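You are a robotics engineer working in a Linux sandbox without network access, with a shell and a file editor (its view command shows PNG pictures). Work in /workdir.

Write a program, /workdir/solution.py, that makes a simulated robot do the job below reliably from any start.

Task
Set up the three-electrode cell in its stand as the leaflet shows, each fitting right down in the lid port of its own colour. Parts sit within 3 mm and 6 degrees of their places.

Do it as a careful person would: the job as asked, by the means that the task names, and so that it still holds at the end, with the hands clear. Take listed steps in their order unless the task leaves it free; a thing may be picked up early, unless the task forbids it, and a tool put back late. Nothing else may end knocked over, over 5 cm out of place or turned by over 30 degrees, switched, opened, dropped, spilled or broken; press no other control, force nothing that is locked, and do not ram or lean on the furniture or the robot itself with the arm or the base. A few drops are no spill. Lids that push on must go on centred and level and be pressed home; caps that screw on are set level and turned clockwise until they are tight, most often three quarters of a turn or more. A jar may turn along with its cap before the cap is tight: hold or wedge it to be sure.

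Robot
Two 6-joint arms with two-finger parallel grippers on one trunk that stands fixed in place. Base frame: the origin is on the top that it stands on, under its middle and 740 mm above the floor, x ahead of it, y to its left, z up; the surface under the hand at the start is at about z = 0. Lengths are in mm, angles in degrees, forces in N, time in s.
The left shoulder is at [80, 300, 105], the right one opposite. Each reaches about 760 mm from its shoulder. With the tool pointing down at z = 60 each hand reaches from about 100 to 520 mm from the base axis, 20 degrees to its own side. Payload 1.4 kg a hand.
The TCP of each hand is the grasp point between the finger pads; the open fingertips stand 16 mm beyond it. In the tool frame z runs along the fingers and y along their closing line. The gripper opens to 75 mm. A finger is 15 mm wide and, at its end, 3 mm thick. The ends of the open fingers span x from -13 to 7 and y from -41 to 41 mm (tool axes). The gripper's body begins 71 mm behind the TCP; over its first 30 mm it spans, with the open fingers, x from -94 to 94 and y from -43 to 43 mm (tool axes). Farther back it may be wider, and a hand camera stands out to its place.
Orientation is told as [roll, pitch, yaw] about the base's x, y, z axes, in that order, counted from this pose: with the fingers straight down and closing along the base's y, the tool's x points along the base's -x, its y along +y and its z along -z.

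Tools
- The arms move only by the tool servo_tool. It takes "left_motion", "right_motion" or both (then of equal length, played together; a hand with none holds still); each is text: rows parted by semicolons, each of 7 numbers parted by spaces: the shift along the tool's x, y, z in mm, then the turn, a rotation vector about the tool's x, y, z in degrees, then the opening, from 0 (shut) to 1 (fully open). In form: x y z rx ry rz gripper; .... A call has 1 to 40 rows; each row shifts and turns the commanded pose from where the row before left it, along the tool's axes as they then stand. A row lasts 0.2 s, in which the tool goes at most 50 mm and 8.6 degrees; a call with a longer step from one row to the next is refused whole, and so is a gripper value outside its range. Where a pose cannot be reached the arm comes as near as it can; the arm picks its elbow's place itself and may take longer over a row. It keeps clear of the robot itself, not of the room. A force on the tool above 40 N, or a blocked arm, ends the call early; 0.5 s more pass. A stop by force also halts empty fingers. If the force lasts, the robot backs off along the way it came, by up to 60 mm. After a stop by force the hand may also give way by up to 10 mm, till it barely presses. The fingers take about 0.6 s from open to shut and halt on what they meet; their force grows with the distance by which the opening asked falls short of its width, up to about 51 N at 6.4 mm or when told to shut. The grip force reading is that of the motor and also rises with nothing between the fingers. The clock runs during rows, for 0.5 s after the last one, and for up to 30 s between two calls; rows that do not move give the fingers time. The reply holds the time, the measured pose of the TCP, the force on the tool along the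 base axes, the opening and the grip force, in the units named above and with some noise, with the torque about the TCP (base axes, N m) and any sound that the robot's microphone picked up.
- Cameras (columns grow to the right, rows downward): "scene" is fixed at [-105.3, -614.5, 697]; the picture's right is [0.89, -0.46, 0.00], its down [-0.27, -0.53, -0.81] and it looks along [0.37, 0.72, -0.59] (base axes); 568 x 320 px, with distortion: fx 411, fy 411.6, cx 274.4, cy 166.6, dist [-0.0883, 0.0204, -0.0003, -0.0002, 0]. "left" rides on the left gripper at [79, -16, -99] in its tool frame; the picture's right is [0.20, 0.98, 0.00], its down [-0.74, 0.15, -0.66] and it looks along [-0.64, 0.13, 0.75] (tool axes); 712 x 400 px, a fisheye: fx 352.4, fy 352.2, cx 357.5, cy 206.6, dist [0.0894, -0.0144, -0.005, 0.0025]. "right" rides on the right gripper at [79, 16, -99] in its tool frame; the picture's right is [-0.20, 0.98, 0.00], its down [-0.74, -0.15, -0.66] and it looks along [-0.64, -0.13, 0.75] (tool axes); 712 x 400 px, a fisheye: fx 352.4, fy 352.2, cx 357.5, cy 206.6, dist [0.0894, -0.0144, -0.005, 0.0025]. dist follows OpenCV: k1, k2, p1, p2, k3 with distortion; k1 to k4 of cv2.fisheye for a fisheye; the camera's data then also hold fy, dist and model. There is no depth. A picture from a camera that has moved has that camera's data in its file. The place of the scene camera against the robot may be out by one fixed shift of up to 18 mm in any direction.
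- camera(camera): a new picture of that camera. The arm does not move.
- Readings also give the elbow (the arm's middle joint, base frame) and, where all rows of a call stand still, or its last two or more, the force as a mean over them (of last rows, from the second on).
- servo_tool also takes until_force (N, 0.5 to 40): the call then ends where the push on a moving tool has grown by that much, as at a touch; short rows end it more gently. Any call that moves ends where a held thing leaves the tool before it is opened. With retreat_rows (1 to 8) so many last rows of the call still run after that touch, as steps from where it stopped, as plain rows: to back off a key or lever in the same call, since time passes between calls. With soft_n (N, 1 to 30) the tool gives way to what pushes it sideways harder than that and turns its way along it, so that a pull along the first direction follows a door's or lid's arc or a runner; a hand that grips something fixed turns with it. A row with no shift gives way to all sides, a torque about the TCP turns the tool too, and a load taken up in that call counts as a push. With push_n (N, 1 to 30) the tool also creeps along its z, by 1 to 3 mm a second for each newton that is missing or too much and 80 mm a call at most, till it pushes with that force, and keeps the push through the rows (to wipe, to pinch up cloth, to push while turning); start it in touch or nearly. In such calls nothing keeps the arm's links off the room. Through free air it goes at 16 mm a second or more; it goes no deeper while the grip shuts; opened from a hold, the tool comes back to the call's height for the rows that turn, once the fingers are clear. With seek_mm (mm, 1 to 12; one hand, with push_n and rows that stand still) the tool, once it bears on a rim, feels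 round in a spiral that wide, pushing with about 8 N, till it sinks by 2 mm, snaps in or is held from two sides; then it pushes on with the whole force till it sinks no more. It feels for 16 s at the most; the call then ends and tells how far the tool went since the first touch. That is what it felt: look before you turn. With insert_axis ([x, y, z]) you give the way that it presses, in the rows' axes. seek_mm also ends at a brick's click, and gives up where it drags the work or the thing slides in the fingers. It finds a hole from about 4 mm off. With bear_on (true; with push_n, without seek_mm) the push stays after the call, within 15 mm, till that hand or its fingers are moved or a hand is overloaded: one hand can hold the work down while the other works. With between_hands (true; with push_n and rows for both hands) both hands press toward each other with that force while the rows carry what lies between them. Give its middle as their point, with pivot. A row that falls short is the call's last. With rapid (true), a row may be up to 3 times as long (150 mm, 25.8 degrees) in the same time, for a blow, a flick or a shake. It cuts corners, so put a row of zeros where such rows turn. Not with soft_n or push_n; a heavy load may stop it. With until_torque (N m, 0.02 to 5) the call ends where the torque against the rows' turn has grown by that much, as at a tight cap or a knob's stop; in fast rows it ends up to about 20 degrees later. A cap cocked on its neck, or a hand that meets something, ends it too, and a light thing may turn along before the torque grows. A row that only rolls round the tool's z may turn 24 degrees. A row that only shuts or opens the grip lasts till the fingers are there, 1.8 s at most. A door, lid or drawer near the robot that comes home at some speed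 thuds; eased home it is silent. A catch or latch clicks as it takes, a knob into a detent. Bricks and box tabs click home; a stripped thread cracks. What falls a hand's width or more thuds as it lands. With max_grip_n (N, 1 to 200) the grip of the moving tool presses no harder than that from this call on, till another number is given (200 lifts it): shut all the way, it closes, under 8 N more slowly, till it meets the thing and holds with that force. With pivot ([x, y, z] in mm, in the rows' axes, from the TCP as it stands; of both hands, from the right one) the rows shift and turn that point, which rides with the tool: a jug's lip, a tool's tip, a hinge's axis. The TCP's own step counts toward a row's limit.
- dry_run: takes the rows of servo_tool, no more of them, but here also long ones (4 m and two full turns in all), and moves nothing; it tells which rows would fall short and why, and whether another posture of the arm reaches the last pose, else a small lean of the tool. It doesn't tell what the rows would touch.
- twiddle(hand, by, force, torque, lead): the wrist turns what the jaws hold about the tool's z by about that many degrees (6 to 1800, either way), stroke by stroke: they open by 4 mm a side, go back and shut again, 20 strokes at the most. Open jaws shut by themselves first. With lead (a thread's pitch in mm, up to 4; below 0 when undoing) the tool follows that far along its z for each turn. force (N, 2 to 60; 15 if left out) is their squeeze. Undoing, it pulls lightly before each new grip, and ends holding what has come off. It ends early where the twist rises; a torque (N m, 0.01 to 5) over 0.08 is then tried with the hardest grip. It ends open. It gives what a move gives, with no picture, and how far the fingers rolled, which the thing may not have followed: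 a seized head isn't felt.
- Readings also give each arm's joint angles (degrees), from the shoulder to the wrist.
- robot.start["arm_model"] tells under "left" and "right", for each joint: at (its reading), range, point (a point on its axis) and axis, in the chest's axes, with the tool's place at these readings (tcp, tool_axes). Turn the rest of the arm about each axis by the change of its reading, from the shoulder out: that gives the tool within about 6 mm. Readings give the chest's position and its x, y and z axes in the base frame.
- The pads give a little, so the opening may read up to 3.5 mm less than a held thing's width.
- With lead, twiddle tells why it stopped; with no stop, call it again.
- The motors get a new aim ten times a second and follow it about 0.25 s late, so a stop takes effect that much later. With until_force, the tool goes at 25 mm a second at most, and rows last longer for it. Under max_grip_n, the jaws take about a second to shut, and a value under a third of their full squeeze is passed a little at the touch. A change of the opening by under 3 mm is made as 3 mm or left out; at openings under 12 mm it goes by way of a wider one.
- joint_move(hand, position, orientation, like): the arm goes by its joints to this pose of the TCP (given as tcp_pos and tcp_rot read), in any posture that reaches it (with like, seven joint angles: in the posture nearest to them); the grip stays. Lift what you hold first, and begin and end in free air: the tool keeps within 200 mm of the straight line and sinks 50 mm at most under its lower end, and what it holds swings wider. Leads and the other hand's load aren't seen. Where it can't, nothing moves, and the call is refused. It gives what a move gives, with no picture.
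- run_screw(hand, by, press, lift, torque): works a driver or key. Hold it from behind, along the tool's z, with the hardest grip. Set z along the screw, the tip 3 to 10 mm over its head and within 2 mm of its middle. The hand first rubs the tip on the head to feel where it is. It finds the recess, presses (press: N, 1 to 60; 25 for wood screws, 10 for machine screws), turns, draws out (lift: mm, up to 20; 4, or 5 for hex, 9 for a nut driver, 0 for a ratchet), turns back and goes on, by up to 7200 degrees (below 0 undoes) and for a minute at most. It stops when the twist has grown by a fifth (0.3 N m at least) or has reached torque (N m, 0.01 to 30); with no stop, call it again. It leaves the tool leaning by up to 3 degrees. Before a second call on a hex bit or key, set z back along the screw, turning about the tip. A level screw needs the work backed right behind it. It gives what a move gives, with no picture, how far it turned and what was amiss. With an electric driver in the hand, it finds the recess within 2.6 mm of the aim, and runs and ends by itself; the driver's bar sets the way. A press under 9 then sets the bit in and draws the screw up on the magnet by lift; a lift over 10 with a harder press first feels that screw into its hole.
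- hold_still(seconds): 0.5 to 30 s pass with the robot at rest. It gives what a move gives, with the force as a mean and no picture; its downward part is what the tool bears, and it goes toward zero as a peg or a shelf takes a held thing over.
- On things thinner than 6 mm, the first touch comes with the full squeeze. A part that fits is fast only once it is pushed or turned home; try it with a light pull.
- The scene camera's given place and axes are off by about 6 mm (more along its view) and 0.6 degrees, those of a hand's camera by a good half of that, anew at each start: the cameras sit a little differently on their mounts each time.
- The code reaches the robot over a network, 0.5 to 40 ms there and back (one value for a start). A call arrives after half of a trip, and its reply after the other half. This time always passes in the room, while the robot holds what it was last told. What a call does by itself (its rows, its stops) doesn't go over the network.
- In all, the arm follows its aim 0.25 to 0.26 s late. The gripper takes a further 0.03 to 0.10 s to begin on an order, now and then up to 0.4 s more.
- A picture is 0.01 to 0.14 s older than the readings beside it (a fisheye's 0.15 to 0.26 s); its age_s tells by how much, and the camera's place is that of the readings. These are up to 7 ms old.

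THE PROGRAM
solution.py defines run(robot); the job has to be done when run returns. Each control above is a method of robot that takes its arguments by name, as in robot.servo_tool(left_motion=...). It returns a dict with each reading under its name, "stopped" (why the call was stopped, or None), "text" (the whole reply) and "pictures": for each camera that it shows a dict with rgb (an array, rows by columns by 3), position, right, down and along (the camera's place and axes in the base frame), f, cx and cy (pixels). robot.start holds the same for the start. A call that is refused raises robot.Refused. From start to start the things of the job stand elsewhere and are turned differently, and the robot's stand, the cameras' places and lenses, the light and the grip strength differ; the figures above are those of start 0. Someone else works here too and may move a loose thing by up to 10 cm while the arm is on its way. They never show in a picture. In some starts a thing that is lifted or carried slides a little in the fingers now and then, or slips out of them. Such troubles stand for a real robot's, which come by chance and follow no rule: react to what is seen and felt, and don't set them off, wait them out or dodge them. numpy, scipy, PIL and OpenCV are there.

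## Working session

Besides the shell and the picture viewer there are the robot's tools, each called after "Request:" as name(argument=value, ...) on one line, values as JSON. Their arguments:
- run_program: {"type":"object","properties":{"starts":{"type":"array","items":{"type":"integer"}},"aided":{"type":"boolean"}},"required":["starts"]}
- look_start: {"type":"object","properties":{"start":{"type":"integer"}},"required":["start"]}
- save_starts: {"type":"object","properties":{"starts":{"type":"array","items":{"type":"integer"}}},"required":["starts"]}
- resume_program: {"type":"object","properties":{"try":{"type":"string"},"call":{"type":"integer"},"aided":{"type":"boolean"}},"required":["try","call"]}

Start 0 reads:
time: 0.0
left_tcp_pos: [397.1, 294.1, 114.7]
left_tcp_rot: [-0.6, 0.7, 0.3]
left_contact_force: [-1.0, -0.8, 0.1]
left_wrist_torque: [-0.01, 0.02, 0.01]
left_gripper_width: 75.0
left_grasp_force: 0.1
left_joint angles: [0.6, 25.1, 0.0, 76.3, 79.3, 89.4, 0.9]
left_elbow: [192.0, 298.9, 344.1]
right_tcp_pos: [397.9, -295.3, 122.3]
right_tcp_rot: [0.5, 1.2, -0.5]
right_contact_force: [0.7, -0.6, 0.0]
right_wrist_torque: [0.01, -0.02, -0.02]
right_gripper_width: 75.0
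right_grasp_force: 0.0
right_joint angles: [0.4, 25.9, 0.0, 73.6, 81.7, 89.5, 0.9]
right_elbow: [195.0, -299.2, 343.0]
chest position: [0.1, -0.1, 105.1]
chest axes: [[1.0, 0.0, 0.0], [0.0, 1.0, 0.0], [0.0, 0.0, 1.0]]
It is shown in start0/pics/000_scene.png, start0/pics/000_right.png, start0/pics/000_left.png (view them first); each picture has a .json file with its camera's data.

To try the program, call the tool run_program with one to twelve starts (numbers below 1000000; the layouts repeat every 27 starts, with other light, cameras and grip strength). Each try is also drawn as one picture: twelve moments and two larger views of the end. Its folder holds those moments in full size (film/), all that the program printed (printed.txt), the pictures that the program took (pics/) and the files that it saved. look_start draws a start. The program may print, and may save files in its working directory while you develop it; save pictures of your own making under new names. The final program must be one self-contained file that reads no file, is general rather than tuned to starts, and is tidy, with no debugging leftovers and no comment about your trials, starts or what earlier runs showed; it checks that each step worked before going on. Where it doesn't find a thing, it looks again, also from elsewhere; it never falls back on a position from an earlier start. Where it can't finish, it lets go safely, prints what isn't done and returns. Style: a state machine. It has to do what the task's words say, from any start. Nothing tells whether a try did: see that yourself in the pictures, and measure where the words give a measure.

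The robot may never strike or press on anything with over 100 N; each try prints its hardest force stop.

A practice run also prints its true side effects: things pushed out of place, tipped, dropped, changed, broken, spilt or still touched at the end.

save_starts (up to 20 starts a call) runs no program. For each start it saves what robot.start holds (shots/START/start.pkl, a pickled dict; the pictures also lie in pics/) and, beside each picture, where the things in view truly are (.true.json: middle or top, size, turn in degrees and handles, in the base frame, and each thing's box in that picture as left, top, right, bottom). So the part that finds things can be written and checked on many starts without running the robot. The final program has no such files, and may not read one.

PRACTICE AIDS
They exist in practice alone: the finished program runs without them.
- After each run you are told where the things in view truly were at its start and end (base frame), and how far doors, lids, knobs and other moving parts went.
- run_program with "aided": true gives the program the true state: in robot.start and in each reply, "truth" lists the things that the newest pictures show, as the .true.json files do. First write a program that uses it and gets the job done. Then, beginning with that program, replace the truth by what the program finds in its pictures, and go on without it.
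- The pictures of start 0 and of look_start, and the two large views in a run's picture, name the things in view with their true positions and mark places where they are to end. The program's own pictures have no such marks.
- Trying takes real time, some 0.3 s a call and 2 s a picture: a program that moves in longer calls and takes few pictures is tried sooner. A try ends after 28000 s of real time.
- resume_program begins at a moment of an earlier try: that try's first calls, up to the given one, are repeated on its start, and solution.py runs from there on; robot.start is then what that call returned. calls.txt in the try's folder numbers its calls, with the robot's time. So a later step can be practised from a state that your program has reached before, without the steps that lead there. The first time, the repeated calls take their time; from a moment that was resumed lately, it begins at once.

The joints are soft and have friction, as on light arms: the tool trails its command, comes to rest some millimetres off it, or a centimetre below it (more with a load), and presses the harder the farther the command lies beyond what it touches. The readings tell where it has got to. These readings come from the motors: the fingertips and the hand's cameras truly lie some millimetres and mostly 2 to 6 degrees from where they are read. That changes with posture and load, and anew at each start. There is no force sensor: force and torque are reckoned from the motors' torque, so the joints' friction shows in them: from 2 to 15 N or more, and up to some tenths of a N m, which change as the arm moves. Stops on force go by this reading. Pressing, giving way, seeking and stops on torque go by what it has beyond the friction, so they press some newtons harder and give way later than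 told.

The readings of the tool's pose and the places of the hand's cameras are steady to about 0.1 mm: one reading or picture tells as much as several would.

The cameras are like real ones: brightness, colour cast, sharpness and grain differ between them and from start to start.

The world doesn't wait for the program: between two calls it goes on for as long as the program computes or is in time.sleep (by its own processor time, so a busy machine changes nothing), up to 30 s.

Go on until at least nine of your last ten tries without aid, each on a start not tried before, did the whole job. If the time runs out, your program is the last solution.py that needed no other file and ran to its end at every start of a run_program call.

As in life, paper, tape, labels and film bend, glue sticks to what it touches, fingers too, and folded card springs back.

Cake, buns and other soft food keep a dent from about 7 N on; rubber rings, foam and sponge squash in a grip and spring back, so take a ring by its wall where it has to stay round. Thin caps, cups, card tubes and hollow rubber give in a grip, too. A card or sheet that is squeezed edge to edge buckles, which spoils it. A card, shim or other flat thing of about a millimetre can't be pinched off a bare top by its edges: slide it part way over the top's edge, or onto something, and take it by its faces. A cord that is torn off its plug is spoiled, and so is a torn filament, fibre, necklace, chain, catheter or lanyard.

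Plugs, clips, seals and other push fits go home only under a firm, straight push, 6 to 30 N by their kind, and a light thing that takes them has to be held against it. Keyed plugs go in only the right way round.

```bash
cd /workdir; ls -laR . | head -50; cat start0/pics/*.json; nproc; free -g; python3 -c "import numpy, scipy, cv2, PIL; print(numpy.__version__, scipy.__version__, cv2.__version__, PIL.__version__)"; pip list 2>/dev/null
```

```text
.:
total 16
drwxr-xr-x  4 agent agent 4096 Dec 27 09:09 .
drwxr-xr-x 22 root  root  4096 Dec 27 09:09 ..
drwxr-xr-x  2 agent agent 4096 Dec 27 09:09 pics
drwxr-xr-x  3 agent agent 4096 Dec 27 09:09 start0

./pics:
total 8
drwxr-xr-x 2 agent agent 4096 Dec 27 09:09 .
drwxr-xr-x 4 agent agent 4096 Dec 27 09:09 ..

./start0:
total 12
drwxr-xr-x 3 agent agent 4096 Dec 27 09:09 .
drwxr-xr-x 4 agent agent 4096 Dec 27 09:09 ..
drwxr-xr-x 2 agent agent 4096 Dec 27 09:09 pics

./start0/pics:
total 1008
drwxr-xr-x 2 agent agent   4096 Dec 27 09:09 .
drwxr-xr-x 3 agent agent   4096 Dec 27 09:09 ..
-rw-r--r-- 1 agent agent    270 Jan  1  1970 000_left.json
-rw-r--r-- 1 agent agent 363396 Jan  1  1970 000_left.png
-rw-r--r-- 1 agent agent    271 Jan  1  1970 000_right.json
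-rw-r--r-- 1 agent agent 380722 Jan  1  1970 000_right.png
-rw-r--r-- 1 agent agent    277 Jan  1  1970 000_scene.json
-rw-r--r-- 1 agent agent 265901 Jan  1  1970 000_scene.png
{"position": [319.4, 279.9, 214.9], "right": [-0.2092, 0.9778, -0.0086], "down": [0.745, 0.1651, 0.6464], "along": [0.6334, 0.1288, -0.763], "f": 352.4, "cx": 357.5, "cy": 206.6, "fy": 352.2, "dist": [0.0894, -0.0144, -0.005, 0.0025], "model": "fisheye", "age_s": 0.188}{"position": [321.1, -279.3, 222.8], "right": [0.21, 0.9777, 0.0039], "down": [0.7497, -0.1637, 0.6412], "along": [0.6275, -0.1317, -0.7674], "f": 352.4, "cx": 357.5, "cy": 206.6, "fy": 352.2, "dist": [0.0894, -0.0144, -0.005, 0.0025], "model": "fisheye", "age_s": 0.175}{"position": [-105.3, -614.5, 697.0], "right": [0.8902, -0.4556, 0.0], "down": [-0.2695, -0.5267, -0.8062], "along": [0.3673, 0.7177, -0.5917], "f": 411.0, "cx": 274.4, "cy": 166.6, "fy": 411.6, "dist": [-0.0883, 0.0204, -0.0003, -0.0002, 0], "model": "radial", "age_s": 0.099}2
               total        used        free      shared  buff/cache   available
Mem:               3           0           3           0           0           3
Swap:              0           0           0
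2.3.5 1.16.1 4.12.0 12.3.0
```

View /workdir/start0/pics/000_scene.png

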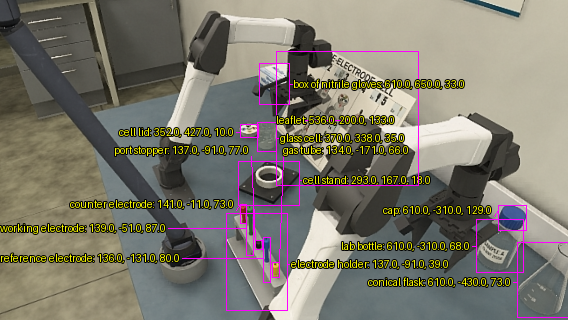

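View /workdir/start0/pics/000_right.png

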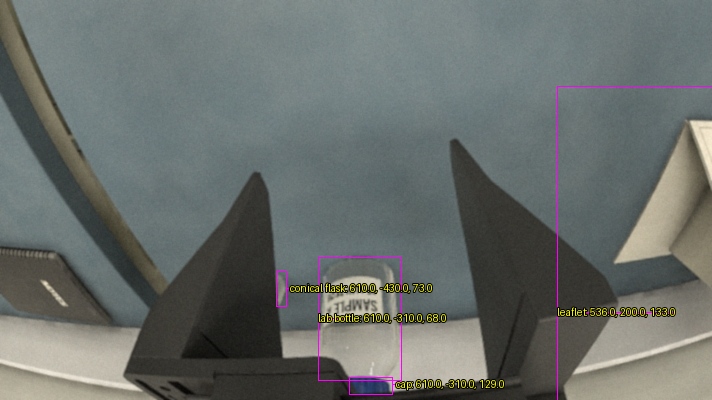

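View /workdir/start0/pics/000_left.png

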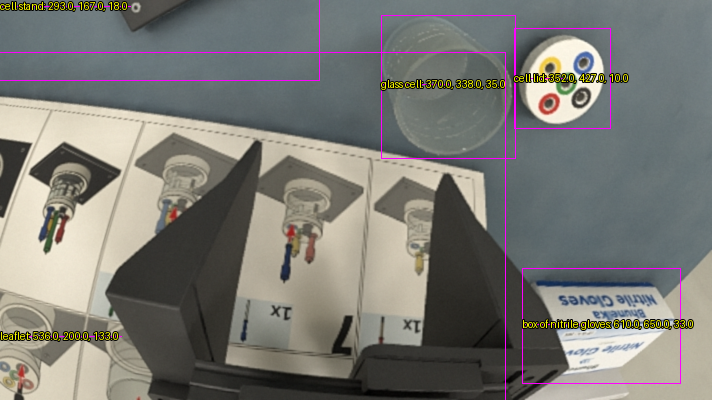

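Request:
save_starts(starts=[0,1,2,3,4,5,6,7,8,9,10,11,12,13,14,15,16,17,18,19])

```text
shots/0: start.pkl, pics/000_scene.true.json, pics/000_right.true.json, pics/000_left.true.json
shots/1: start.pkl, pics/000_scene.true.json, pics/000_right.true.json, pics/000_left.true.json
shots/2: start.pkl, pics/000_scene.true.json, pics/000_right.true.json, pics/000_left.true.json
shots/3: start.pkl, pics/000_scene.true.json, pics/000_right.true.json, pics/000_left.true.json
shots/4: start.pkl, pics/000_scene.true.json, pics/000_right.true.json, pics/000_left.true.json
shots/5: start.pkl, pics/000_scene.true.json, pics/000_right.true.json, pics/000_left.true.json
shots/6: start.pkl, pics/000_scene.true.json, pics/000_right.true.json, pics/000_left.true.json
shots/7: start.pkl, pics/000_scene.true.json, pics/000_right.true.json, pics/000_left.true.json
shots/8: start.pkl, pics/000_scene.true.json, pics/000_right.true.json, pics/000_left.true.json
shots/9: start.pkl, pics/000_scene.true.json, pics/000_right.true.json, pics/000_left.true.json
shots/10: start.pkl, pics/000_scene.true.json, pics/000_right.true.json, pics/000_left.true.json
shots/11: start.pkl, pics/000_scene.true.json, pics/000_right.true.json, pics/000_left.true.json
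shots/12: start.pkl, pics/000_scene.true.json, pics/000_right.true.json, pics/000_left.true.json
shots/13: start.pkl, pics/000_scene.true.json, pics/000_right.true.json, pics/000_left.true.json
start 14: the simulator could not run this start; take another
shots/15: start.pkl, pics/000_scene.true.json, pics/000_right.true.json, pics/000_left.true.json
shots/16: start.pkl, pics/000_scene.true.json, pics/000_right.true.json, pics/000_left.true.json
shots/17: start.pkl, pics/000_scene.true.json, pics/000_right.true.json, pics/000_left.true.json
shots/18: start.pkl, pics/000_scene.true.json, pics/000_right.true.json, pics/000_left.true.json
shots/19: start.pkl, pics/000_scene.true.json, pics/000_right.true.json, pics/000_left.true.json
```

Request:
look_start(start=1)

```text
time: 0.0
left_tcp_pos: [398.0, 294.2, 114.7]
left_tcp_rot: [-0.7, 0.5, 0.2]
left_contact_force: [-0.1, 0.1, -0.4]
left_wrist_torque: [-0.01, -0.02, -0.02]
left_gripper_width: 74.9
left_grasp_force: 0.1
left_joint angles: [0.5, 25.1, 0.0, 76.2, 79.1, 89.3, 0.8]
left_elbow: [191.9, 299.1, 343.9]
right_tcp_pos: [388.0, -219.7, 122.3]
right_tcp_rot: [0.5, 1.2, 0.3]
right_contact_force: [0.7, 0.3, -0.4]
right_wrist_torque: [-0.01, 0.02, 0.01]
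right_gripper_width: 74.9
right_grasp_force: 0.0
right_joint angles: [11.9, 25.5, 0.0, 74.1, 81.5, 89.3, 11.6]
right_elbow: [191.0, -271.9, 343.0]
chest position: [0.2, 0.1, 104.9]
chest axes: [[1.0, 0.0, 0.0], [0.0, 1.0, 0.0], [0.0, 0.0, 1.0]]
pictures: runs/002_start1/pics/000_scene.png, runs/002_start1/pics/000_right.png, runs/002_start1/pics/000_left.png
```

```bash
cd /workdir; ls -R shots/0 runs; for f in shots/0/pics/*.true.json; do echo $f; cat $f; echo; done; python3 -c "
import pickle
d=pickle.load(open('shots/0/start.pkl','rb'))
for k,v in d.items():
    if k=='pictures':
        for c,p in v.items(): print(c,{a:(b.shape if a=='rgb' else b) for a,b in p.items()})
    else: print(k,repr(v))
"
```

```text
runs:
002_start1

runs/002_start1:
pics

runs/002_start1/pics:
000_left.json
000_left.png
000_right.json
000_right.png
000_scene.json
000_scene.png

shots/0:
pics
start.pkl

shots/0/pics:
000_left.json
000_left.png
000_left.true.json
000_right.json
000_right.png
000_right.true.json
000_scene.json
000_scene.png
000_scene.true.json
shots/0/pics/000_left.true.json
{"time_s": 0.0, "things": [{"name": "cell stand", "centre": [293.0, 167.0, 18.0], "size": [140.0, 110.0, 35.0], "yaw": -149.0, "tilt": 0, "foot_top_z": [0.0, 35.0], "box": [-43, -227, 319, 80]}, {"name": "glass cell", "centre": [370.0, 338.0, 35.0], "size": [57.0, 57.0, 70.0], "yaw": 109.0, "tilt": 0, "foot_top_z": [0.0, 70.0], "box": [381, 15, 515, 158]}, {"name": "cell lid", "centre": [352.0, 427.0, 10.0], "size": [59.0, 59.0, 20.0], "yaw": 163.0, "tilt": 0, "foot_top_z": [0.0, 20.0], "box": [514, 28, 610, 128]}, {"name": "port stopper", "centre": [137.0, -91.0, 77.0], "size": [12.0, 12.0, 32.0], "yaw": -93.0, "tilt": 0, "foot_top_z": [61.0, 93.0]}, {"name": "gas tube", "centre": [134.0, -171.0, 66.0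], "size": [12.0, 12.0, 100.0], "yaw": -93.0, "tilt": 0, "foot_top_z": [16.0, 116.0]}, {"name": "counter electrode", "centre": [141.0, -11.0, 73.0], "size": [12.0, 12.0, 114.0], "yaw": -93.0, "tilt": 0, "foot_top_z": [16.0, 130.0]}, {"name": "reference electrode", "centre": [136.0, -131.0, 80.0], "size": [12.0, 12.0, 128.0], "yaw": -93.0, "tilt": 0, "foot_top_z": [16.0, 144.0]}, {"name": "working electrode", "centre": [139.0, -51.0, 87.0], "size": [12.0, 12.0, 142.0], "yaw": -93.0, "tilt": 0, "foot_top_z": [16.0, 158.0]}, {"name": "leaflet", "centre": [536.0, 200.0, 133.0], "size": [420.0, 193.0, 265.0], "yaw": -90.0, "tilt": 0, "foot_top_z": [0.0, 265.0], "box": [-71, 52, 505, 624]}, {"name": "cap", "centre": [610.0, -310.0, 129.0], "size": [47.0, 47.0, 26.0], "yaw": -80.0, "tilt": 0, "foot_top_z": [116.0, 142.0]}, {"name": "lab bottle", "centre": [610.0, -310.0, 68.0], "size": [70.0, 70.0, 136.0], "yaw": -80.0, "tilt": 0, "foot_top_z": [0.0, 136.0]}, {"name": "conical flask", "centre": [610.0, -430.0, 73.0], "size": [84.0, 84.0, 145.0], "yaw": -90.0, "tilt": 0, "foot_top_z": [0.0, 145.0]}, {"name": "electrode holder", "centre": [137.0, -91.0, 39.0], "size": [230.0, 70.0, 78.0], "yaw": -93.0, "tilt": 0, "foot_top_z": [0.0, 78.0]}, {"name": "box of nitrile gloves", "centre": [610.0, 650.0, 33.0], "size": [215.0, 122.0, 66.0], "yaw": -86.0, "tilt": 0, "foot_top_z": [0.0, 66.0], "box": [522, 268, 680, 383]}]}
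shots/0/pics/000_right.true.json
{"time_s": 0.0, "things": [{"name": "cell stand", "centre": [293.0, 167.0, 18.0], "size": [140.0, 110.0, 35.0], "yaw": -149.0, "tilt": 0, "foot_top_z": [0.0, 35.0]}, {"name": "glass cell", "centre": [370.0, 338.0, 35.0], "size": [57.0, 57.0, 70.0], "yaw": 109.0, "tilt": 0, "foot_top_z": [0.0, 70.0]}, {"name": "cell lid", "centre": [352.0, 427.0, 10.0], "size": [59.0, 59.0, 20.0], "yaw": 163.0, "tilt": 0, "foot_top_z": [0.0, 20.0]}, {"name": "port stopper", "centre": [137.0, -91.0, 77.0], "size": [12.0, 12.0, 32.0], "yaw": -93.0, "tilt": 0, "foot_top_z": [61.0, 93.0]}, {"name": "gas tube", "centre": [134.0, -171.0, 66.0], "size": [12.0, 12.0, 100.0], "yaw": -93.0, "tilt": 0, "foot_top_z": [16.0, 116.0]}, {"name": "counter electrode", "centre": [141.0, -11.0, 73.0], "size": [12.0, 12.0, 114.0], "yaw": -93.0, "tilt": 0, "foot_top_z": [16.0, 130.0]}, {"name": "reference electrode", "centre": [136.0, -131.0, 80.0], "size": [12.0, 12.0, 128.0], "yaw": -93.0, "tilt": 0, "foot_top_z": [16.0, 144.0]}, {"name": "working electrode", "centre": [139.0, -51.0, 87.0], "size": [12.0, 12.0, 142.0], "yaw": -93.0, "tilt": 0, "foot_top_z": [16.0, 158.0]}, {"name": "leaflet", "centre": [536.0, 200.0, 133.0], "size": [420.0, 193.0, 265.0], "yaw": -90.0, "tilt": 0, "foot_top_z": [0.0, 265.0], "box": [557, 86, 787, 538]}, {"name": "cap", "centre": [610.0, -310.0, 129.0], "size": [47.0, 47.0, 26.0], "yaw": -80.0, "tilt": 0, "foot_top_z": [116.0, 142.0], "box": [349, 377, 392, 394]}, {"name": "lab bottle", "centre": [610.0, -310.0, 68.0], "size": [70.0, 70.0, 136.0], "yaw": -80.0, "tilt": 0, "foot_top_z": [0.0, 136.0], "box": [318, 257, 401, 380]}, {"name": "conical flask", "centre": [610.0, -430.0, 73.0], "size": [84.0, 84.0, 145.0], "yaw": -90.0, "tilt": 0, "foot_top_z":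 [0.0, 145.0], "box": [276, 271, 286, 306]}, {"name": "electrode holder", "centre": [137.0, -91.0, 39.0], "size": [230.0, 70.0, 78.0], "yaw": -93.0, "tilt": 0, "foot_top_z": [0.0, 78.0]}, {"name": "box of nitrile gloves", "centre": [610.0, 650.0, 33.0], "size": [215.0, 122.0, 66.0], "yaw": -86.0, "tilt": 0, "foot_top_z": [0.0, 66.0]}]}
shots/0/pics/000_scene.true.json
{"time_s": 0.0, "things": [{"name": "cell stand", "centre": [293.0, 167.0, 18.0], "size": [140.0, 110.0, 35.0], "yaw": -149.0, "tilt": 0, "foot_top_z": [0.0, 35.0], "box": [238, 161, 299, 205]}, {"name": "glass cell", "centre": [370.0, 338.0, 35.0], "size": [57.0, 57.0, 70.0], "yaw": 109.0, "tilt": 0, "foot_top_z": [0.0, 70.0], "box": [257, 122, 276, 151]}, {"name": "cell lid", "centre": [352.0, 427.0, 10.0], "size": [59.0, 59.0, 20.0], "yaw": 163.0, "tilt": 0, "foot_top_z": [0.0, 20.0], "box": [240, 124, 258, 137]}, {"name": "port stopper", "centre": [137.0, -91.0, 77.0], "size": [12.0, 12.0, 32.0], "yaw": -93.0, "tilt": 0, "foot_top_z": [61.0, 93.0], "box": [255, 240, 262, 249]}, {"name": "gas tube", "centre": [134.0, -171.0, 66.0], "size": [12.0, 12.0, 100.0], "yaw": -93.0, "tilt": 0, "foot_top_z": [16.0, 116.0], "box": [272, 262, 279, 277]}, {"name": "counter electrode", "centre": [141.0, -11.0, 73.0], "size": [12.0, 12.0, 114.0], "yaw": -93.0, "tilt": 0, "foot_top_z": [16.0, 130.0], "box": [240, 204, 246, 223]}, {"name": "reference electrode", "centre": [136.0, -131.0, 80.0], "size": [12.0, 12.0, 128.0], "yaw": -93.0, "tilt": 0, "foot_top_z": [16.0, 144.0], "box": [263, 237, 270, 282]}, {"name": "working electrode", "centre": [139.0, -51.0, 87.0], "size": [12.0, 12.0, 142.0], "yaw": -93.0, "tilt": 0, "foot_top_z": [16.0, 158.0], "box": [246, 205, 253, 255]}, {"name": "leaflet", "centre": [536.0, 200.0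, 133.0], "size": [420.0, 193.0, 265.0], "yaw": -90.0, "tilt": 0, "foot_top_z": [0.0, 265.0], "box": [276, 51, 418, 185]}, {"name": "cap", "centre": [610.0, -310.0, 129.0], "size": [47.0, 47.0, 26.0], "yaw": -80.0, "tilt": 0, "foot_top_z": [116.0, 142.0], "box": [498, 205, 526, 230]}, {"name": "lab bottle", "centre": [610.0, -310.0, 68.0], "size": [70.0, 70.0, 136.0], "yaw": -80.0, "tilt": 0, "foot_top_z": [0.0, 136.0], "box": [476, 219, 523, 272]}, {"name": "conical flask", "centre": [610.0, -430.0, 73.0], "size": [84.0, 84.0, 145.0], "yaw": -90.0, "tilt": 0, "foot_top_z": [0.0, 145.0], "box": [517, 242, 574, 317]}, {"name": "electrode holder", "centre": [137.0, -91.0, 39.0], "size": [230.0, 70.0, 78.0], "yaw": -93.0, "tilt": 0, "foot_top_z": [0.0, 78.0], "box": [226, 213, 287, 310]}, {"name": "box of nitrile gloves", "centre": [610.0, 650.0, 33.0], "size": [215.0, 122.0, 66.0], "yaw": -86.0, "tilt": 0, "foot_top_z": [0.0, 66.0], "box": [259, 63, 289, 104]}]}
stopped None
text 'time: 0.0\nleft_tcp_pos: [397.1, 294.1, 114.7]\nleft_tcp_rot: [-0.6, 0.7, 0.3]\nleft_contact_force: [-1.0, -0.8, 0.1]\nleft_wrist_torque: [-0.01, 0.02, 0.01]\nleft_gripper_width: 75.0\nleft_grasp_force: 0.1\nleft_joint angles: [0.6, 25.1, 0.0, 76.3, 79.3, 89.4, 0.9]\nleft_elbow: [192.0, 298.9, 344.1]\nright_tcp_pos: [397.9, -295.3, 122.3]\nright_tcp_rot: [0.5, 1.2, -0.5]\nright_contact_force: [0.7, -0.6, 0.0]\nright_wrist_torque: [0.01, -0.02, -0.02]\nright_gripper_width: 75.0\nright_grasp_force: 0.0\nright_joint angles: [0.4, 25.9, 0.0, 73.6, 81.7, 89.5, 0.9]\nright_elbow: [195.0, -299.2, 343.0]\nchest position: [0.1, -0.1, 105.1]\nchest axes: [[1.0, 0.0, 0.0], [0.0, 1.0, 0.0], [0.0, 0.0, 1.0]]'
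time 0.0
left_tcp_pos [397.1, 294.1, 114.7]
left_tcp_rot [-0.6, 0.7, 0.3]
left_contact_force [-1.0, -0.8, 0.1]
left_wrist_torque [-0.01, 0.02, 0.01]
left_gripper_width 75.0
left_grasp_force 0.1
left_joint angles [0.6, 25.1, 0.0, 76.3, 79.3, 89.4, 0.9]
left_elbow [192.0, 298.9, 344.1]
right_tcp_pos [397.9, -295.3, 122.3]
right_tcp_rot [0.5, 1.2, -0.5]
right_contact_force [0.7, -0.6, 0.0]
right_wrist_torque [0.01, -0.02, -0.02]
right_gripper_width 75.0
right_grasp_force 0.0
right_joint angles [0.4, 25.9, 0.0, 73.6, 81.7, 89.5, 0.9]
right_elbow [195.0, -299.2, 343.0]
chest position [0.1, -0.1, 105.1]
chest axes [[1.0, 0.0, 0.0], [0.0, 1.0, 0.0], [0.0, 0.0, 1.0]]
scene {'position': array([-105.3, -614.5,  697. ]), 'right': array([ 0.8902, -0.4556,  0.    ]), 'down': array([-0.2695, -0.5267, -0.8062]), 'along': array([ 0.3673,  0.7177, -0.5917]), 'f': 411.0, 'cx': 274.4, 'cy': 166.6, 'fy': 411.6, 'dist': array([-0.0883,  0.0204, -0.0003, -0.0002,  0.    ]), 'model': 'radial', 'age_s': 0.099, 'rgb': (320, 568, 3)}
right {'position': array([ 321.1, -279.3,  222.8]), 'right': array([0.21  , 0.9777, 0.0039]), 'down': array([ 0.7497, -0.1637,  0.6412]), 'along': array([ 0.6275, -0.1317, -0.7674]), 'f': 352.4, 'cx': 357.5, 'cy': 206.6, 'fy': 352.2, 'dist': array([ 0.0894, -0.0144, -0.005 ,  0.0025]), 'model': 'fisheye', 'age_s': 0.175, 'rgb': (400, 712, 3)}
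left {'position': array([319.4, 279.9, 214.9]), 'right': array([-0.2092,  0.9778, -0.0086]), 'down': array([0.745 , 0.1651, 0.6464]), 'along': array([ 0.6334,  0.1288, -0.763 ]), 'f': 352.4, 'cx': 357.5, 'cy': 206.6, 'fy': 352.2, 'dist': array([ 0.0894, -0.0144, -0.005 ,  0.0025]), 'model': 'fisheye', 'age_s': 0.188, 'rgb': (400, 712, 3)}
arm_model {'left': {'at': [0.55, 25.11, 0.0, 76.31, 79.28, 89.39, 0.87], 'range': [[-148.0, 173.0], [-88.0, 118.0], [0.0, 0.0], [2.0, 175.0], [-88.0, 88.0], [2.0, 178.0], [-118.0, 118.0]], 'point': [[60.0, 300.0, -40.9], [80.0, 299.8, 0.0], [80.0, 299.8, 0.0], [192.0, 298.7, 239.1], [444.1, 296.3, 249.4], [482.6, 295.9, 174.9], [442.7, 295.9, 140.1]], 'axis': [[0.0, 0.0, -1.0], [0.0096, 1.0, 0.0], [0.0, 0.0, 0.0], [0.0096, 1.0, 0.0], [0.0096, 1.0, 0.0], [0.9999, -0.0096, -0.0121], [0.0122, 0.0106, 0.9999]], 'slides': [False, False, False, False, False, False, False], 'tcp': [397.1, 294.3, 9.7], 'tool_axes': [[-0.9999, -0.0055, 0.0123], [-0.0057, 0.9999, -0.0105], [-0.0122, -0.0106, -0.9999]]}, 'right': {'at': [0.43, 25.85, 0.0, 73.56, 81.73, 89.51, 0.9], 'range': [[-148.0, 173.0], [-88.0, 118.0], [0.0, 0.0], [2.0, 175.0], [-88.0, 88.0], [2.0, 178.0], [-118.0, 118.0]], 'point': [[60.0, -300.0, -40.9], [80.0, -299.8, 0.0], [80.0, -299.8, 0.0], [195.1, -299.0, 237.6], [446.6, -297.1, 256.7], [484.6, -296.8, 182.0], [444.4, -296.8, 147.5]], 'axis': [[0.0, 0.0, 1.0], [-0.0075, 1.0, 0.0], [0.0, 0.0, 0.0], [-0.0075, 1.0, 0.0], [-0.0075, 1.0, 0.0], [-0.9998, -0.0075, 0.0199], [-0.02, 0.0084, -0.9998]], 'slides': [False, False, False, False, False, False, False], 'tcp': [397.8, -295.4, 17.4], 'tool_axes': [[-0.9998, 0.0081, 0.0201], [0.0083, 0.9999, 0.0082], [-0.02, 0.0084, -0.9998]]}}
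```

View /workdir/runs/002_start1/pics/000_scene.png

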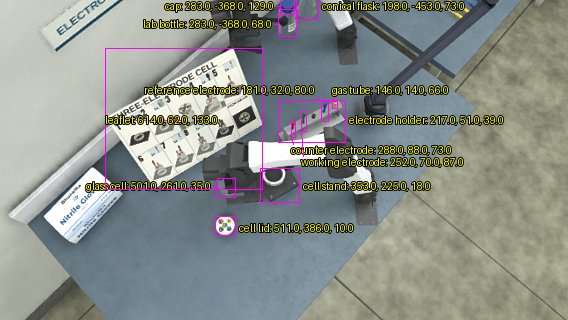

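Request:
save_starts(starts=[20,21,22,23,24,25,26,27,28,41,29,30,31,32,33,34,35,36,37,38])

```text
shots/20: start.pkl, pics/000_scene.true.json, pics/000_right.true.json, pics/000_left.true.json
shots/21: start.pkl, pics/000_scene.true.json, pics/000_right.true.json, pics/000_left.true.json
shots/22: start.pkl, pics/000_scene.true.json, pics/000_right.true.json, pics/000_left.true.json
shots/23: start.pkl, pics/000_scene.true.json, pics/000_right.true.json, pics/000_left.true.json
shots/24: start.pkl, pics/000_scene.true.json, pics/000_right.true.json, pics/000_left.true.json
shots/25: start.pkl, pics/000_scene.true.json, pics/000_right.true.json, pics/000_left.true.json
shots/26: start.pkl, pics/000_scene.true.json, pics/000_right.true.json, pics/000_left.true.json
shots/27: start.pkl, pics/000_scene.true.json, pics/000_right.true.json, pics/000_left.true.json
shots/28: start.pkl, pics/000_scene.true.json, pics/000_right.true.json, pics/000_left.true.json
shots/41: start.pkl, pics/000_scene.true.json, pics/000_right.true.json, pics/000_left.true.json
shots/29: start.pkl, pics/000_scene.true.json, pics/000_right.true.json, pics/000_left.true.json
shots/30: start.pkl, pics/000_scene.true.json, pics/000_right.true.json, pics/000_left.true.json
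shots/31: start.pkl, pics/000_scene.true.json, pics/000_right.true.json, pics/000_left.true.json
shots/32: start.pkl, pics/000_scene.true.json, pics/000_right.true.json, pics/000_left.true.json
shots/33: start.pkl, pics/000_scene.true.json, pics/000_right.true.json, pics/000_left.true.json
shots/34: start.pkl, pics/000_scene.true.json, pics/000_right.true.json, pics/000_left.true.json
shots/35: start.pkl, pics/000_scene.true.json, pics/000_right.true.json, pics/000_left.true.json
shots/36: start.pkl, pics/000_scene.true.json, pics/000_right.true.json, pics/000_left.true.json
shots/37: start.pkl, pics/000_scene.true.json, pics/000_right.true.json, pics/000_left.true.json
shots/38: start.pkl, pics/000_scene.true.json, pics/000_right.true.json, pics/000_left.true.json
```

```bash
cd /workdir; mkdir -p dev; cat > dev/tab.py <<'E'
import json,glob,pickle,os,numpy as np
ss=sorted(int(s) for s in os.listdir('shots'))
for s in ss:
    if not os.path.exists(f'shots/{s}/start.pkl'): continue
    T={}
    for c in ('scene','left','right'):
        for t in json.load(open(f'shots/{s}/pics/000_{c}.true.json'))['things']: T[t['name']]=t
    d=pickle.load(open(f'shots/{s}/start.pkl','rb'))
    def f(n):
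        t=T.get(n)
        return '%s(%d,%d,%d;%d)'%(n.split()[-1][:5] if n.split()[-1]!='electrode' else n[:4],*t['centre'],t['yaw']) if t else n+'?'
    print(s,' '.join(f(n) for n in ['cell stand','glass cell','cell lid','electrode holder','leaflet']), 'cam',d['pictures']['scene']['position'].round(),d['pictures']['scene']['rgb'].shape, 'L',np.round(d['left_tcp_pos']),'R',np.round(d['right_tcp_pos']))
    print('    ',' '.join(f(n) for n in T if n not in ['cell stand','glass cell','cell lid','electrode holder','leaflet']))
E
python3 dev/tab.py
```

```text
0 stand(293,167,18;-149) cell(370,338,35;109) lid(352,427,10;163) holde(137,-91,39;-93) leafl(536,200,133;-90) cam [-105. -614.  697.] (320, 568, 3) L [397. 294. 115.] R [ 398. -295.  122.]
     stopp(137,-91,77;-93) tube(134,-171,66;-93) coun(141,-11,73;-93) refe(136,-131,80;-93) work(139,-51,87;-93) cap(610,-310,129;-80) bottl(610,-310,68;-80) flask(610,-430,73;-90) glove(610,650,33;-86)
1 stand(353,225,18;118) cell(501,261,35;-131) lid(511,386,10;138) holde(217,51,39;-152) leafl(614,62,133;-149) cam [ 358.  665. 1290.] (320, 568, 3) L [398. 294. 115.] R [ 388. -220.  122.]
     tube(146,14,66;-152) coun(288,88,73;-152) refe(181,32,80;-152) work(252,70,87;-152) cap(283,-368,129;-125) bottl(283,-368,68;-125) flask(198,-453,73;-135)
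2 stand(230,159,18;130) cell(234,329,35;-68) lid(366,405,10;-14) holde(143,-88,39;-71) leafl(560,115,133;-96) cam [-306. -326.  804.] (320, 568, 3) L [397. 294. 115.] R [ 398. -295.  122.]
     stopp(143,-88,77;-71) tube(169,-164,66;-71) coun(117,-13,73;-71) refe(156,-126,80;-71) work(130,-51,87;-71) cap(610,-310,129;-80) bottl(610,-310,68;-80) flask(610,-430,73;-90) glove(610,650,33;-86)
3 stand(285,345,18;163) cell(410,265,35;-128) lid(456,440,10;-57) holde(159,166,39;-142) leafl(563,140,133;-131) cam [ -92.  507. 1320.] (320, 568, 3) L [398. 294. 114.] R [ 388. -219.  122.]
     refe(127,142,80;-142) work(190,191,87;-142) cap(283,-368,129;-125) bottl(283,-368,68;-125) flask(198,-453,73;-135)
4 stand(331,-220,18;-84) cell(291,-36,35;-31) lid(175,-35,10;12) holde(247,-461,39;-72) leaflet? cam [-255.  420. 1216.] (320, 568, 3) L [396. 294. 114.] R [ 184. -626.  125.]
     stopp(247,-461,77;-72) coun(222,-385,73;-72) refe(259,-499,80;-72) work(234,-423,87;-72) glove(660,300,33;-86)
5 stand(263,-325,18;22) cell(367,-134,35;5) cell lid? holde(244,-572,39;-111) leafl(573,-243,133;-79) cam [-211. -955.  670.] (320, 568, 3) L [398. 295. 115.] R [ 398. -296.  122.]
     stopp(244,-572,77;-111) tube(216,-647,66;-111) coun(272,-497,73;-111) refe(230,-609,80;-111) work(258,-534,87;-111) glove(660,200,33;-86)
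6 stand(303,-306,18;170) cell(159,-112,35;-131) lid(333,-32,10;141) holde(242,-563,39;-128) leafl(533,-415,133;-99) cam [-315. -812.  637.] (320, 568, 3) L [398. 294. 115.] R [ 398. -294.  122.]
     stopp(242,-563,77;-128) tube(193,-626,66;-128) coun(292,-500,73;-128) refe(217,-594,80;-128) work(267,-531,87;-128) glove(660,200,33;-86)
7 stand(248,-237,18;152) cell(204,-101,35;-117) lid(490,-58,10;36) holde(263,-487,39;-122) leaflet? cam [-161.  184.  958.] (320, 568, 3) L [398. 295. 114.] R [ 186. -628.  124.]
     stopp(263,-487,77;-122) tube(220,-555,66;-122) coun(306,-420,73;-122) refe(241,-521,80;-122) work(284,-454,87;-122) glove(660,200,33;-86)
8 stand(253,-212,18;144) cell(413,-270,35;-48) lid(170,-62,10;-178) holde(181,-468,39;-91) leafl(587,-379,133;-93) cam [-364. -963.  978.] (320, 568, 3) L [398. 295. 115.] R [ 399. -295.  122.]
     stopp(181,-468,77;-91) tube(180,-548,66;-91) coun(182,-388,73;-91) refe(181,-508,80;-91) work(182,-428,87;-91) glove(660,200,33;-86)
9 stand(236,209,18;-27) cell(171,343,35;77) lid(195,533,10;35) holde(186,-30,39;-59) leafl(601,108,133;-110) cam [ -48. 1154. 1018.] (320, 568, 3) L [398. 295. 114.] R [ 398. -295.  122.]
     tube(227,-98,66;-59) coun(144,38,73;-59) refe(206,-64,80;-59) work(165,4,87;-59) bottl(660,-260,68;-80) flask(660,-380,73;-90)
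10 stand(298,-299,18;19) cell(177,-153,35;-120) lid(266,-27,10;-1) holde(245,-514,39;-69) leafl(572,-410,133;-71) cam [   47. -1187.  1032.] (320, 568, 3) L [398. 294. 114.] R [ 397. -295.  122.]
     stopp(245,-514,77;-69) tube(273,-589,66;-69) coun(216,-439,73;-69) refe(259,-552,80;-69) work(231,-477,87;-69) glove(660,200,33;-86)
11 stand(371,-222,18;97) cell(224,-214,35;-133) lid(197,-14,10;-136) holde(263,-506,39;-100) leaflet? cam [ 12. 341. 926.] (320, 568, 3) L [399. 294. 122.] R [ 185. -629.  123.]
     stopp(264,-506,77;-100) tube(250,-585,66;-95) coun(278,-427,73;-99) refe(256,-545,80;-100) work(270,-466,87;-100) glove(660,200,33;-86)
12 stand(284,-316,18;19) cell(280,-172,35;152) lid(178,-59,10;-80) holde(292,-552,39;-73) leaflet? cam [-183.  778.  945.] (320, 568, 3) L [397. 295. 119.] R [ 157. -539.  123.]
     stopp(292,-552,77;-73) tube(315,-628,66;-73) coun(269,-475,73;-73) refe(304,-590,80;-73) work(281,-514,87;-76) glove(660,200,33;-86)
13 stand(134,118,18;85) cell(261,232,35;68) lid(353,397,10;-122) holde(257,-119,39;-111) leafl(580,96,133;-108) cam [-280. -228.  819.] (320, 568, 3) L [397. 294. 106.] R [ 398. -295.  122.]
     stopp(257,-119,77;-111) tube(229,-194,66;-111) coun(286,-45,73;-111) refe(243,-157,80;-111) work(272,-82,87;-111) bottl(660,-360,68;-80) flask(660,-480,73;-90) glove(660,600,33;-86)
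15 stand(201,155,18;81) cell(296,309,35;119) lid(273,414,10;169) holde(174,-115,39;-77) leafl(518,206,133;-83) cam [ -47. -467.  816.] (320, 568, 3) L [397. 294. 131.] R [ 397. -294.  122.]
     stopp(174,-115,77;-77) tube(192,-193,66;-77) coun(155,-38,73;-77) refe(183,-154,80;-77) work(164,-77,87;-77) cap(610,-310,129;-80) bottl(610,-310,68;-80) flask(610,-430,73;-90) glove(610,650,33;-86)
16 stand(250,-317,18;-114) cell(339,-178,35;-12) lid(355,-17,10;-53) holde(209,-545,39;-104) leafl(541,-189,133;-89) cam [-307.  452. 1238.] (320, 568, 3) L [398. 295. 115.] R [ 398. -295.  122.]
     refe(199,-583,80;-104) work(219,-506,87;-104) glove(660,200,33;-86)
17 stand(225,-234,18;-57) cell(202,-50,35;-111) lid(313,-67,10;-12) holde(291,-459,39;-90) leafl(467,-371,133;-92) cam [-474.  627.  945.] (320, 568, 3) L [398. 295. 117.] R [ 162. -539.  126.]
     tube(291,-539,66;-90) coun(292,-379,73;-90) refe(291,-499,80;-90) work(292,-419,87;-90) glove(610,250,33;-86)
18 stand(234,-291,18;174) cell(341,-166,35;-8) lid(229,-108,10;123) holde(251,-538,39;-111) leafl(569,-203,133;-72) cam [   42. -1042.   680.] (320, 568, 3) L [397. 294. 115.] R [ 398. -294.  122.]
     tube(223,-613,66;-111) coun(280,-464,73;-111) refe(237,-576,80;-111) work(266,-501,87;-111) glove(660,200,33;-86)
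19 stand(281,-223,18;19) cell(277,-79,35;-11) lid(419,-3,10;-120) holde(299,-462,39;-64) leaflet? cam [-321.  396.  649.] (320, 568, 3) L [397. 295. 114.] R [ 188. -628.  121.]
     stopp(299,-462,77;-64) tube(333,-534,66;-64) coun(264,-390,73;-64) refe(316,-498,80;-64) work(281,-426,87;-64) glove(660,300,33;-86)
20 stand(256,186,18;-44) cell(346,370,35;-42) lid(201,390,10;143) holde(276,-178,39;-54) leafl(565,210,133;-94) cam [-122.  371. 1317.] (320, 568, 3) L [397. 294. 112.] R [ 398. -295.  122.]
     stopp(276,-178,77;-54) tube(323,-243,66;-54) coun(230,-113,73;-54) refe(300,-211,80;-54) work(253,-146,87;-54) cap(660,-360,129;-80) bottl(660,-360,68;-80) flask(660,-480,73;-90) glove(660,600,33;-86)
21 stand(318,-294,18;117) cell(385,-94,35;-13) lid(133,-101,10;72) holde(247,-561,39;-109) leafl(569,-224,133;-91) cam [-186.  284.  941.] (320, 568, 3) L [398. 294. 112.] R [ 398. -295.  122.]
     stopp(247,-561,77;-109) tube(222,-637,66;-109) coun(273,-486,73;-109) refe(234,-599,80;-109) work(260,-523,87;-109) glove(660,200,33;-86)
22 stand(313,234,18;-145) cell(554,248,35;-27) lid(499,337,10;105) holde(339,81,39;-130) leafl(564,20,133;-137) cam [-335.   39.  653.] (320, 568, 3) L [398. 294. 115.] R [ 388. -220.  122.]
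     stopp(339,81,77;-130) tube(287,20,66;-130) coun(390,142,73;-130) refe(313,50,80;-130) work(364,111,87;-130) cap(283,-368,129;-125) bottl(283,-368,68;-125) flask(198,-453,73;-135)
23 stand(250,-259,18;-103) cell(356,-127,35;70) lid(290,-25,10;177) holde(146,-490,39;-86) leafl(516,-312,133;-90) cam [-220.  691. 1099.] (320, 568, 3) L [398. 295. 114.] R [ 398. -294.  122.]
     refe(149,-529,80;-86) work(144,-450,87;-86) glove(610,250,33;-86)
24 stand(282,-346,18;-1) cell(301,-160,35;-149) lid(207,-38,10;-40) holde(247,-574,39;-117) leafl(535,-224,133;-91) cam [-362.  438. 1201.] (320, 568, 3) L [398. 294. 118.] R [ 398. -294.  125.]
     tube(210,-645,66;-117) refe(229,-609,80;-117) work(265,-538,87;-117) glove(660,200,33;-86)
25 stand(259,-272,18;-8) cell(315,-137,35;-44) lid(53,-116,10;-51) holde(199,-487,39;-122) leafl(540,-270,133;-78) cam [-402.  368. 1251.] (320, 568, 3) L [398. 294. 114.] R [ 398. -295.  122.]
     coun(241,-419,73;-122) refe(178,-521,80;-122) work(220,-453,87;-122) glove(610,250,33;-86)
26 stand(333,274,18;-62) cell(483,372,35;-45) lid(433,492,10;56) holde(183,79,39;-132) leafl(648,110,133;-120) cam [507. 825. 765.] (320, 568, 3) L [398. 294. 112.] R [ 388. -219.  121.]
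     tube(129,20,66;-132) coun(236,138,73;-132) refe(156,50,80;-132) work(210,109,87;-132) cap(318,-332,129;-126) bottl(318,-332,68;-126) flask(233,-417,73;-135)
27 stand(293,167,18;-149) cell(370,338,35;109) lid(352,427,10;163) holde(137,-91,39;-93) leafl(536,200,133;-90) cam [ -82. -608.  716.] (320, 568, 3) L [397. 294. 115.] R [ 398. -295.  122.]
     stopp(137,-91,77;-93) tube(134,-171,66;-93) coun(141,-11,73;-93) refe(136,-131,80;-93) work(139,-51,87;-93) cap(610,-310,129;-80) bottl(610,-310,68;-80) flask(610,-430,73;-90) glove(610,650,33;-86)
28 stand(353,225,18;118) cell(501,261,35;-131) lid(511,386,10;138) holde(217,51,39;-152) leafl(614,62,133;-149) cam [-429.   96.  429.] (320, 568, 3) L [398. 294. 115.] R [ 388. -220.  122.]
     stopp(217,51,77;-152) tube(146,14,66;-152) coun(288,88,73;-152) refe(181,32,80;-152) work(252,70,87;-152) cap(283,-368,129;-125) bottl(283,-368,68;-125) flask(198,-453,73;-135)
29 stand(230,159,18;130) cell(234,329,35;-68) lid(366,405,10;-14) holde(143,-88,39;-71) leafl(560,115,133;-96) cam [-171. -524.  734.] (320, 568, 3) L [397. 294. 115.] R [ 399. -295.  122.]
     stopp(143,-88,77;-71) tube(169,-164,66;-71) coun(117,-13,73;-71) refe(156,-126,80;-71) work(130,-51,87;-71) cap(610,-310,129;-80) bottl(610,-310,68;-80) flask(610,-430,73;-90) glove(610,650,33;-86)
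30 stand(285,345,18;163) cell(410,265,35;-128) lid(456,440,10;-57) holde(159,166,39;-142) leafl(563,140,133;-131) cam [  47.  541. 1354.] (320, 568, 3) L [398. 294. 114.] R [ 388. -219.  122.]
     tube(96,117,66;-142) refe(127,142,80;-142) work(190,191,87;-142) cap(283,-368,129;-125) bottl(283,-368,68;-125) flask(198,-453,73;-135)
31 stand(331,-220,18;-84) cell(291,-36,35;-31) lid(175,-35,10;12) holde(247,-461,39;-72) leaflet? cam [ 36. 431. 873.] (320, 568, 3) L [396. 294. 115.] R [ 188. -628.  123.]
     stopp(247,-461,77;-72) coun(222,-385,73;-72) refe(259,-499,80;-72) work(235,-423,87;-72) glove(660,300,33;-86)
32 stand(263,-325,18;22) cell(367,-134,35;5) lid(241,-48,10;8) holde(244,-572,39;-111) leafl(573,-243,133;-79) cam [ -74. -584. 1448.] (320, 568, 3) L [398. 295. 116.] R [ 398. -296.  122.]
     coun(272,-497,73;-111) glove(660,200,33;-86)
33 stand(303,-306,18;170) cell(159,-112,35;-131) lid(333,-32,10;141) holde(242,-563,39;-128) leafl(533,-415,133;-99) cam [-254. -749.  770.] (320, 568, 3) L [398. 294. 115.] R [ 398. -294.  122.]
     stopp(242,-563,77;-128) tube(193,-626,66;-128) coun(292,-500,73;-128) refe(217,-594,80;-128) work(267,-531,87;-128) glove(660,200,33;-86)
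34 stand(248,-237,18;152) cell(204,-101,35;-117) lid(490,-58,10;36) holde(263,-487,39;-122) leaflet? cam [-116.  229.  959.] (320, 568, 3) L [397. 295. 114.] R [ 186. -628.  126.]
     stopp(263,-487,77;-122) tube(220,-555,66;-122) coun(306,-420,73;-122) refe(241,-521,80;-122) work(284,-454,87;-122) glove(660,200,33;-86)
35 stand(253,-212,18;144) cell(413,-270,35;-48) lid(170,-62,10;-178) holde(181,-468,39;-91) leafl(587,-379,133;-93) cam [-206. -840.  628.] (320, 568, 3) L [398. 295. 115.] R [ 398. -295.  122.]
     stopp(181,-468,77;-91) tube(180,-548,66;-91) coun(182,-388,73;-91) refe(181,-508,80;-91) work(182,-428,87;-91) glove(660,200,33;-86)
36 stand(236,209,18;-27) glass cell? lid(195,533,10;35) holde(186,-30,39;-59) leafl(601,108,133;-110) cam [-900. -642. 1188.] (320, 568, 3) L [398. 294. 114.] R [ 398. -294.  122.]
     tube(227,-98,66;-59) coun(144,38,73;-59) refe(206,-64,80;-59) work(165,4,87;-59) bottl(660,-260,68;-80) flask(660,-380,73;-90)
37 stand(298,-299,18;19) cell(177,-153,35;-120) lid(266,-27,10;-1) holde(245,-514,39;-69) leafl(572,-410,133;-71) cam [ 188. -986.  745.] (320, 568, 3) L [398. 294. 114.] R [ 398. -295.  122.]
     stopp(245,-514,77;-69) tube(273,-589,66;-69) coun(216,-439,73;-69) refe(259,-552,80;-69) work(231,-477,87;-69) glove(660,200,33;-86)
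38 stand(371,-222,18;97) cell(224,-214,35;-133) lid(197,-14,10;-136) holde(263,-505,39;-100) leaflet? cam [-79. 530. 700.] (320, 568, 3) L [399. 294. 121.] R [ 186. -630.  117.]
     stopp(263,-505,77;-100) tube(250,-584,66;-100) coun(277,-427,73;-100) refe(256,-545,80;-100) work(270,-466,87;-100) glove(660,200,33;-86)
41 stand(211,-216,18;-109) cell(276,-64,35;59) lid(152,-31,10;-108) holde(234,-515,39;-68) leaflet? cam [-199.  431.  842.] (320, 568, 3) L [398. 295. 118.] R [  84. -640.  124.]
     stopp(234,-515,77;-68) coun(204,-441,73;-68) refe(249,-552,80;-76) work(219,-478,87;-68) glove(610,250,33;-86)
```

```bash
cd /workdir; cat > dev/mont.py <<'E'
import sys,cv2,numpy as np
def mont(paths,out,cols=3,scale=1.0,labels=None):
    ims=[]
    for i,p in enumerate(paths):
        im=cv2.imread(p) if isinstance(p,str) else p.copy()
        if scale!=1: im=cv2.resize(im,None,fx=scale,fy=scale,interpolation=cv2.INTER_CUBIC if scale>1 else cv2.INTER_AREA)
        lab=labels[i] if labels else (p[-34:] if isinstance(p,str) else str(i))
        cv2.putText(im,lab,(3,14),cv2.FONT_HERSHEY_SIMPLEX,0.45,(0,255,255),1)
        ims.append(im)
    h=max(i.shape[0] for i in ims); w=max(i.shape[1] for i in ims)
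    rows=(len(ims)+cols-1)//cols
    M=np.zeros((rows*h,cols*w,3),np.uint8)
    for i,im in enumerate(ims):
        M[i//cols*h:i//cols*h+im.shape[0],i%cols*w:i%cols*w+im.shape[1]]=im
    cv2.imwrite(out,M)
if __name__=='__main__':
    mont(sys.argv[4:],sys.argv[1],int(sys.argv[2]),float(sys.argv[3]))
E
python3 dev/mont.py /tmp/m1.png 3 1 shots/{0,1,2,3,4,5,6,7,8,9,10,11}/pics/000_scene.png
python3 dev/mont.py /tmp/m2.png 3 1 shots/{12,13,15,16,17,18,19,20,21,22,23,24}/pics/000_scene.png
```

```text
(no output)
```

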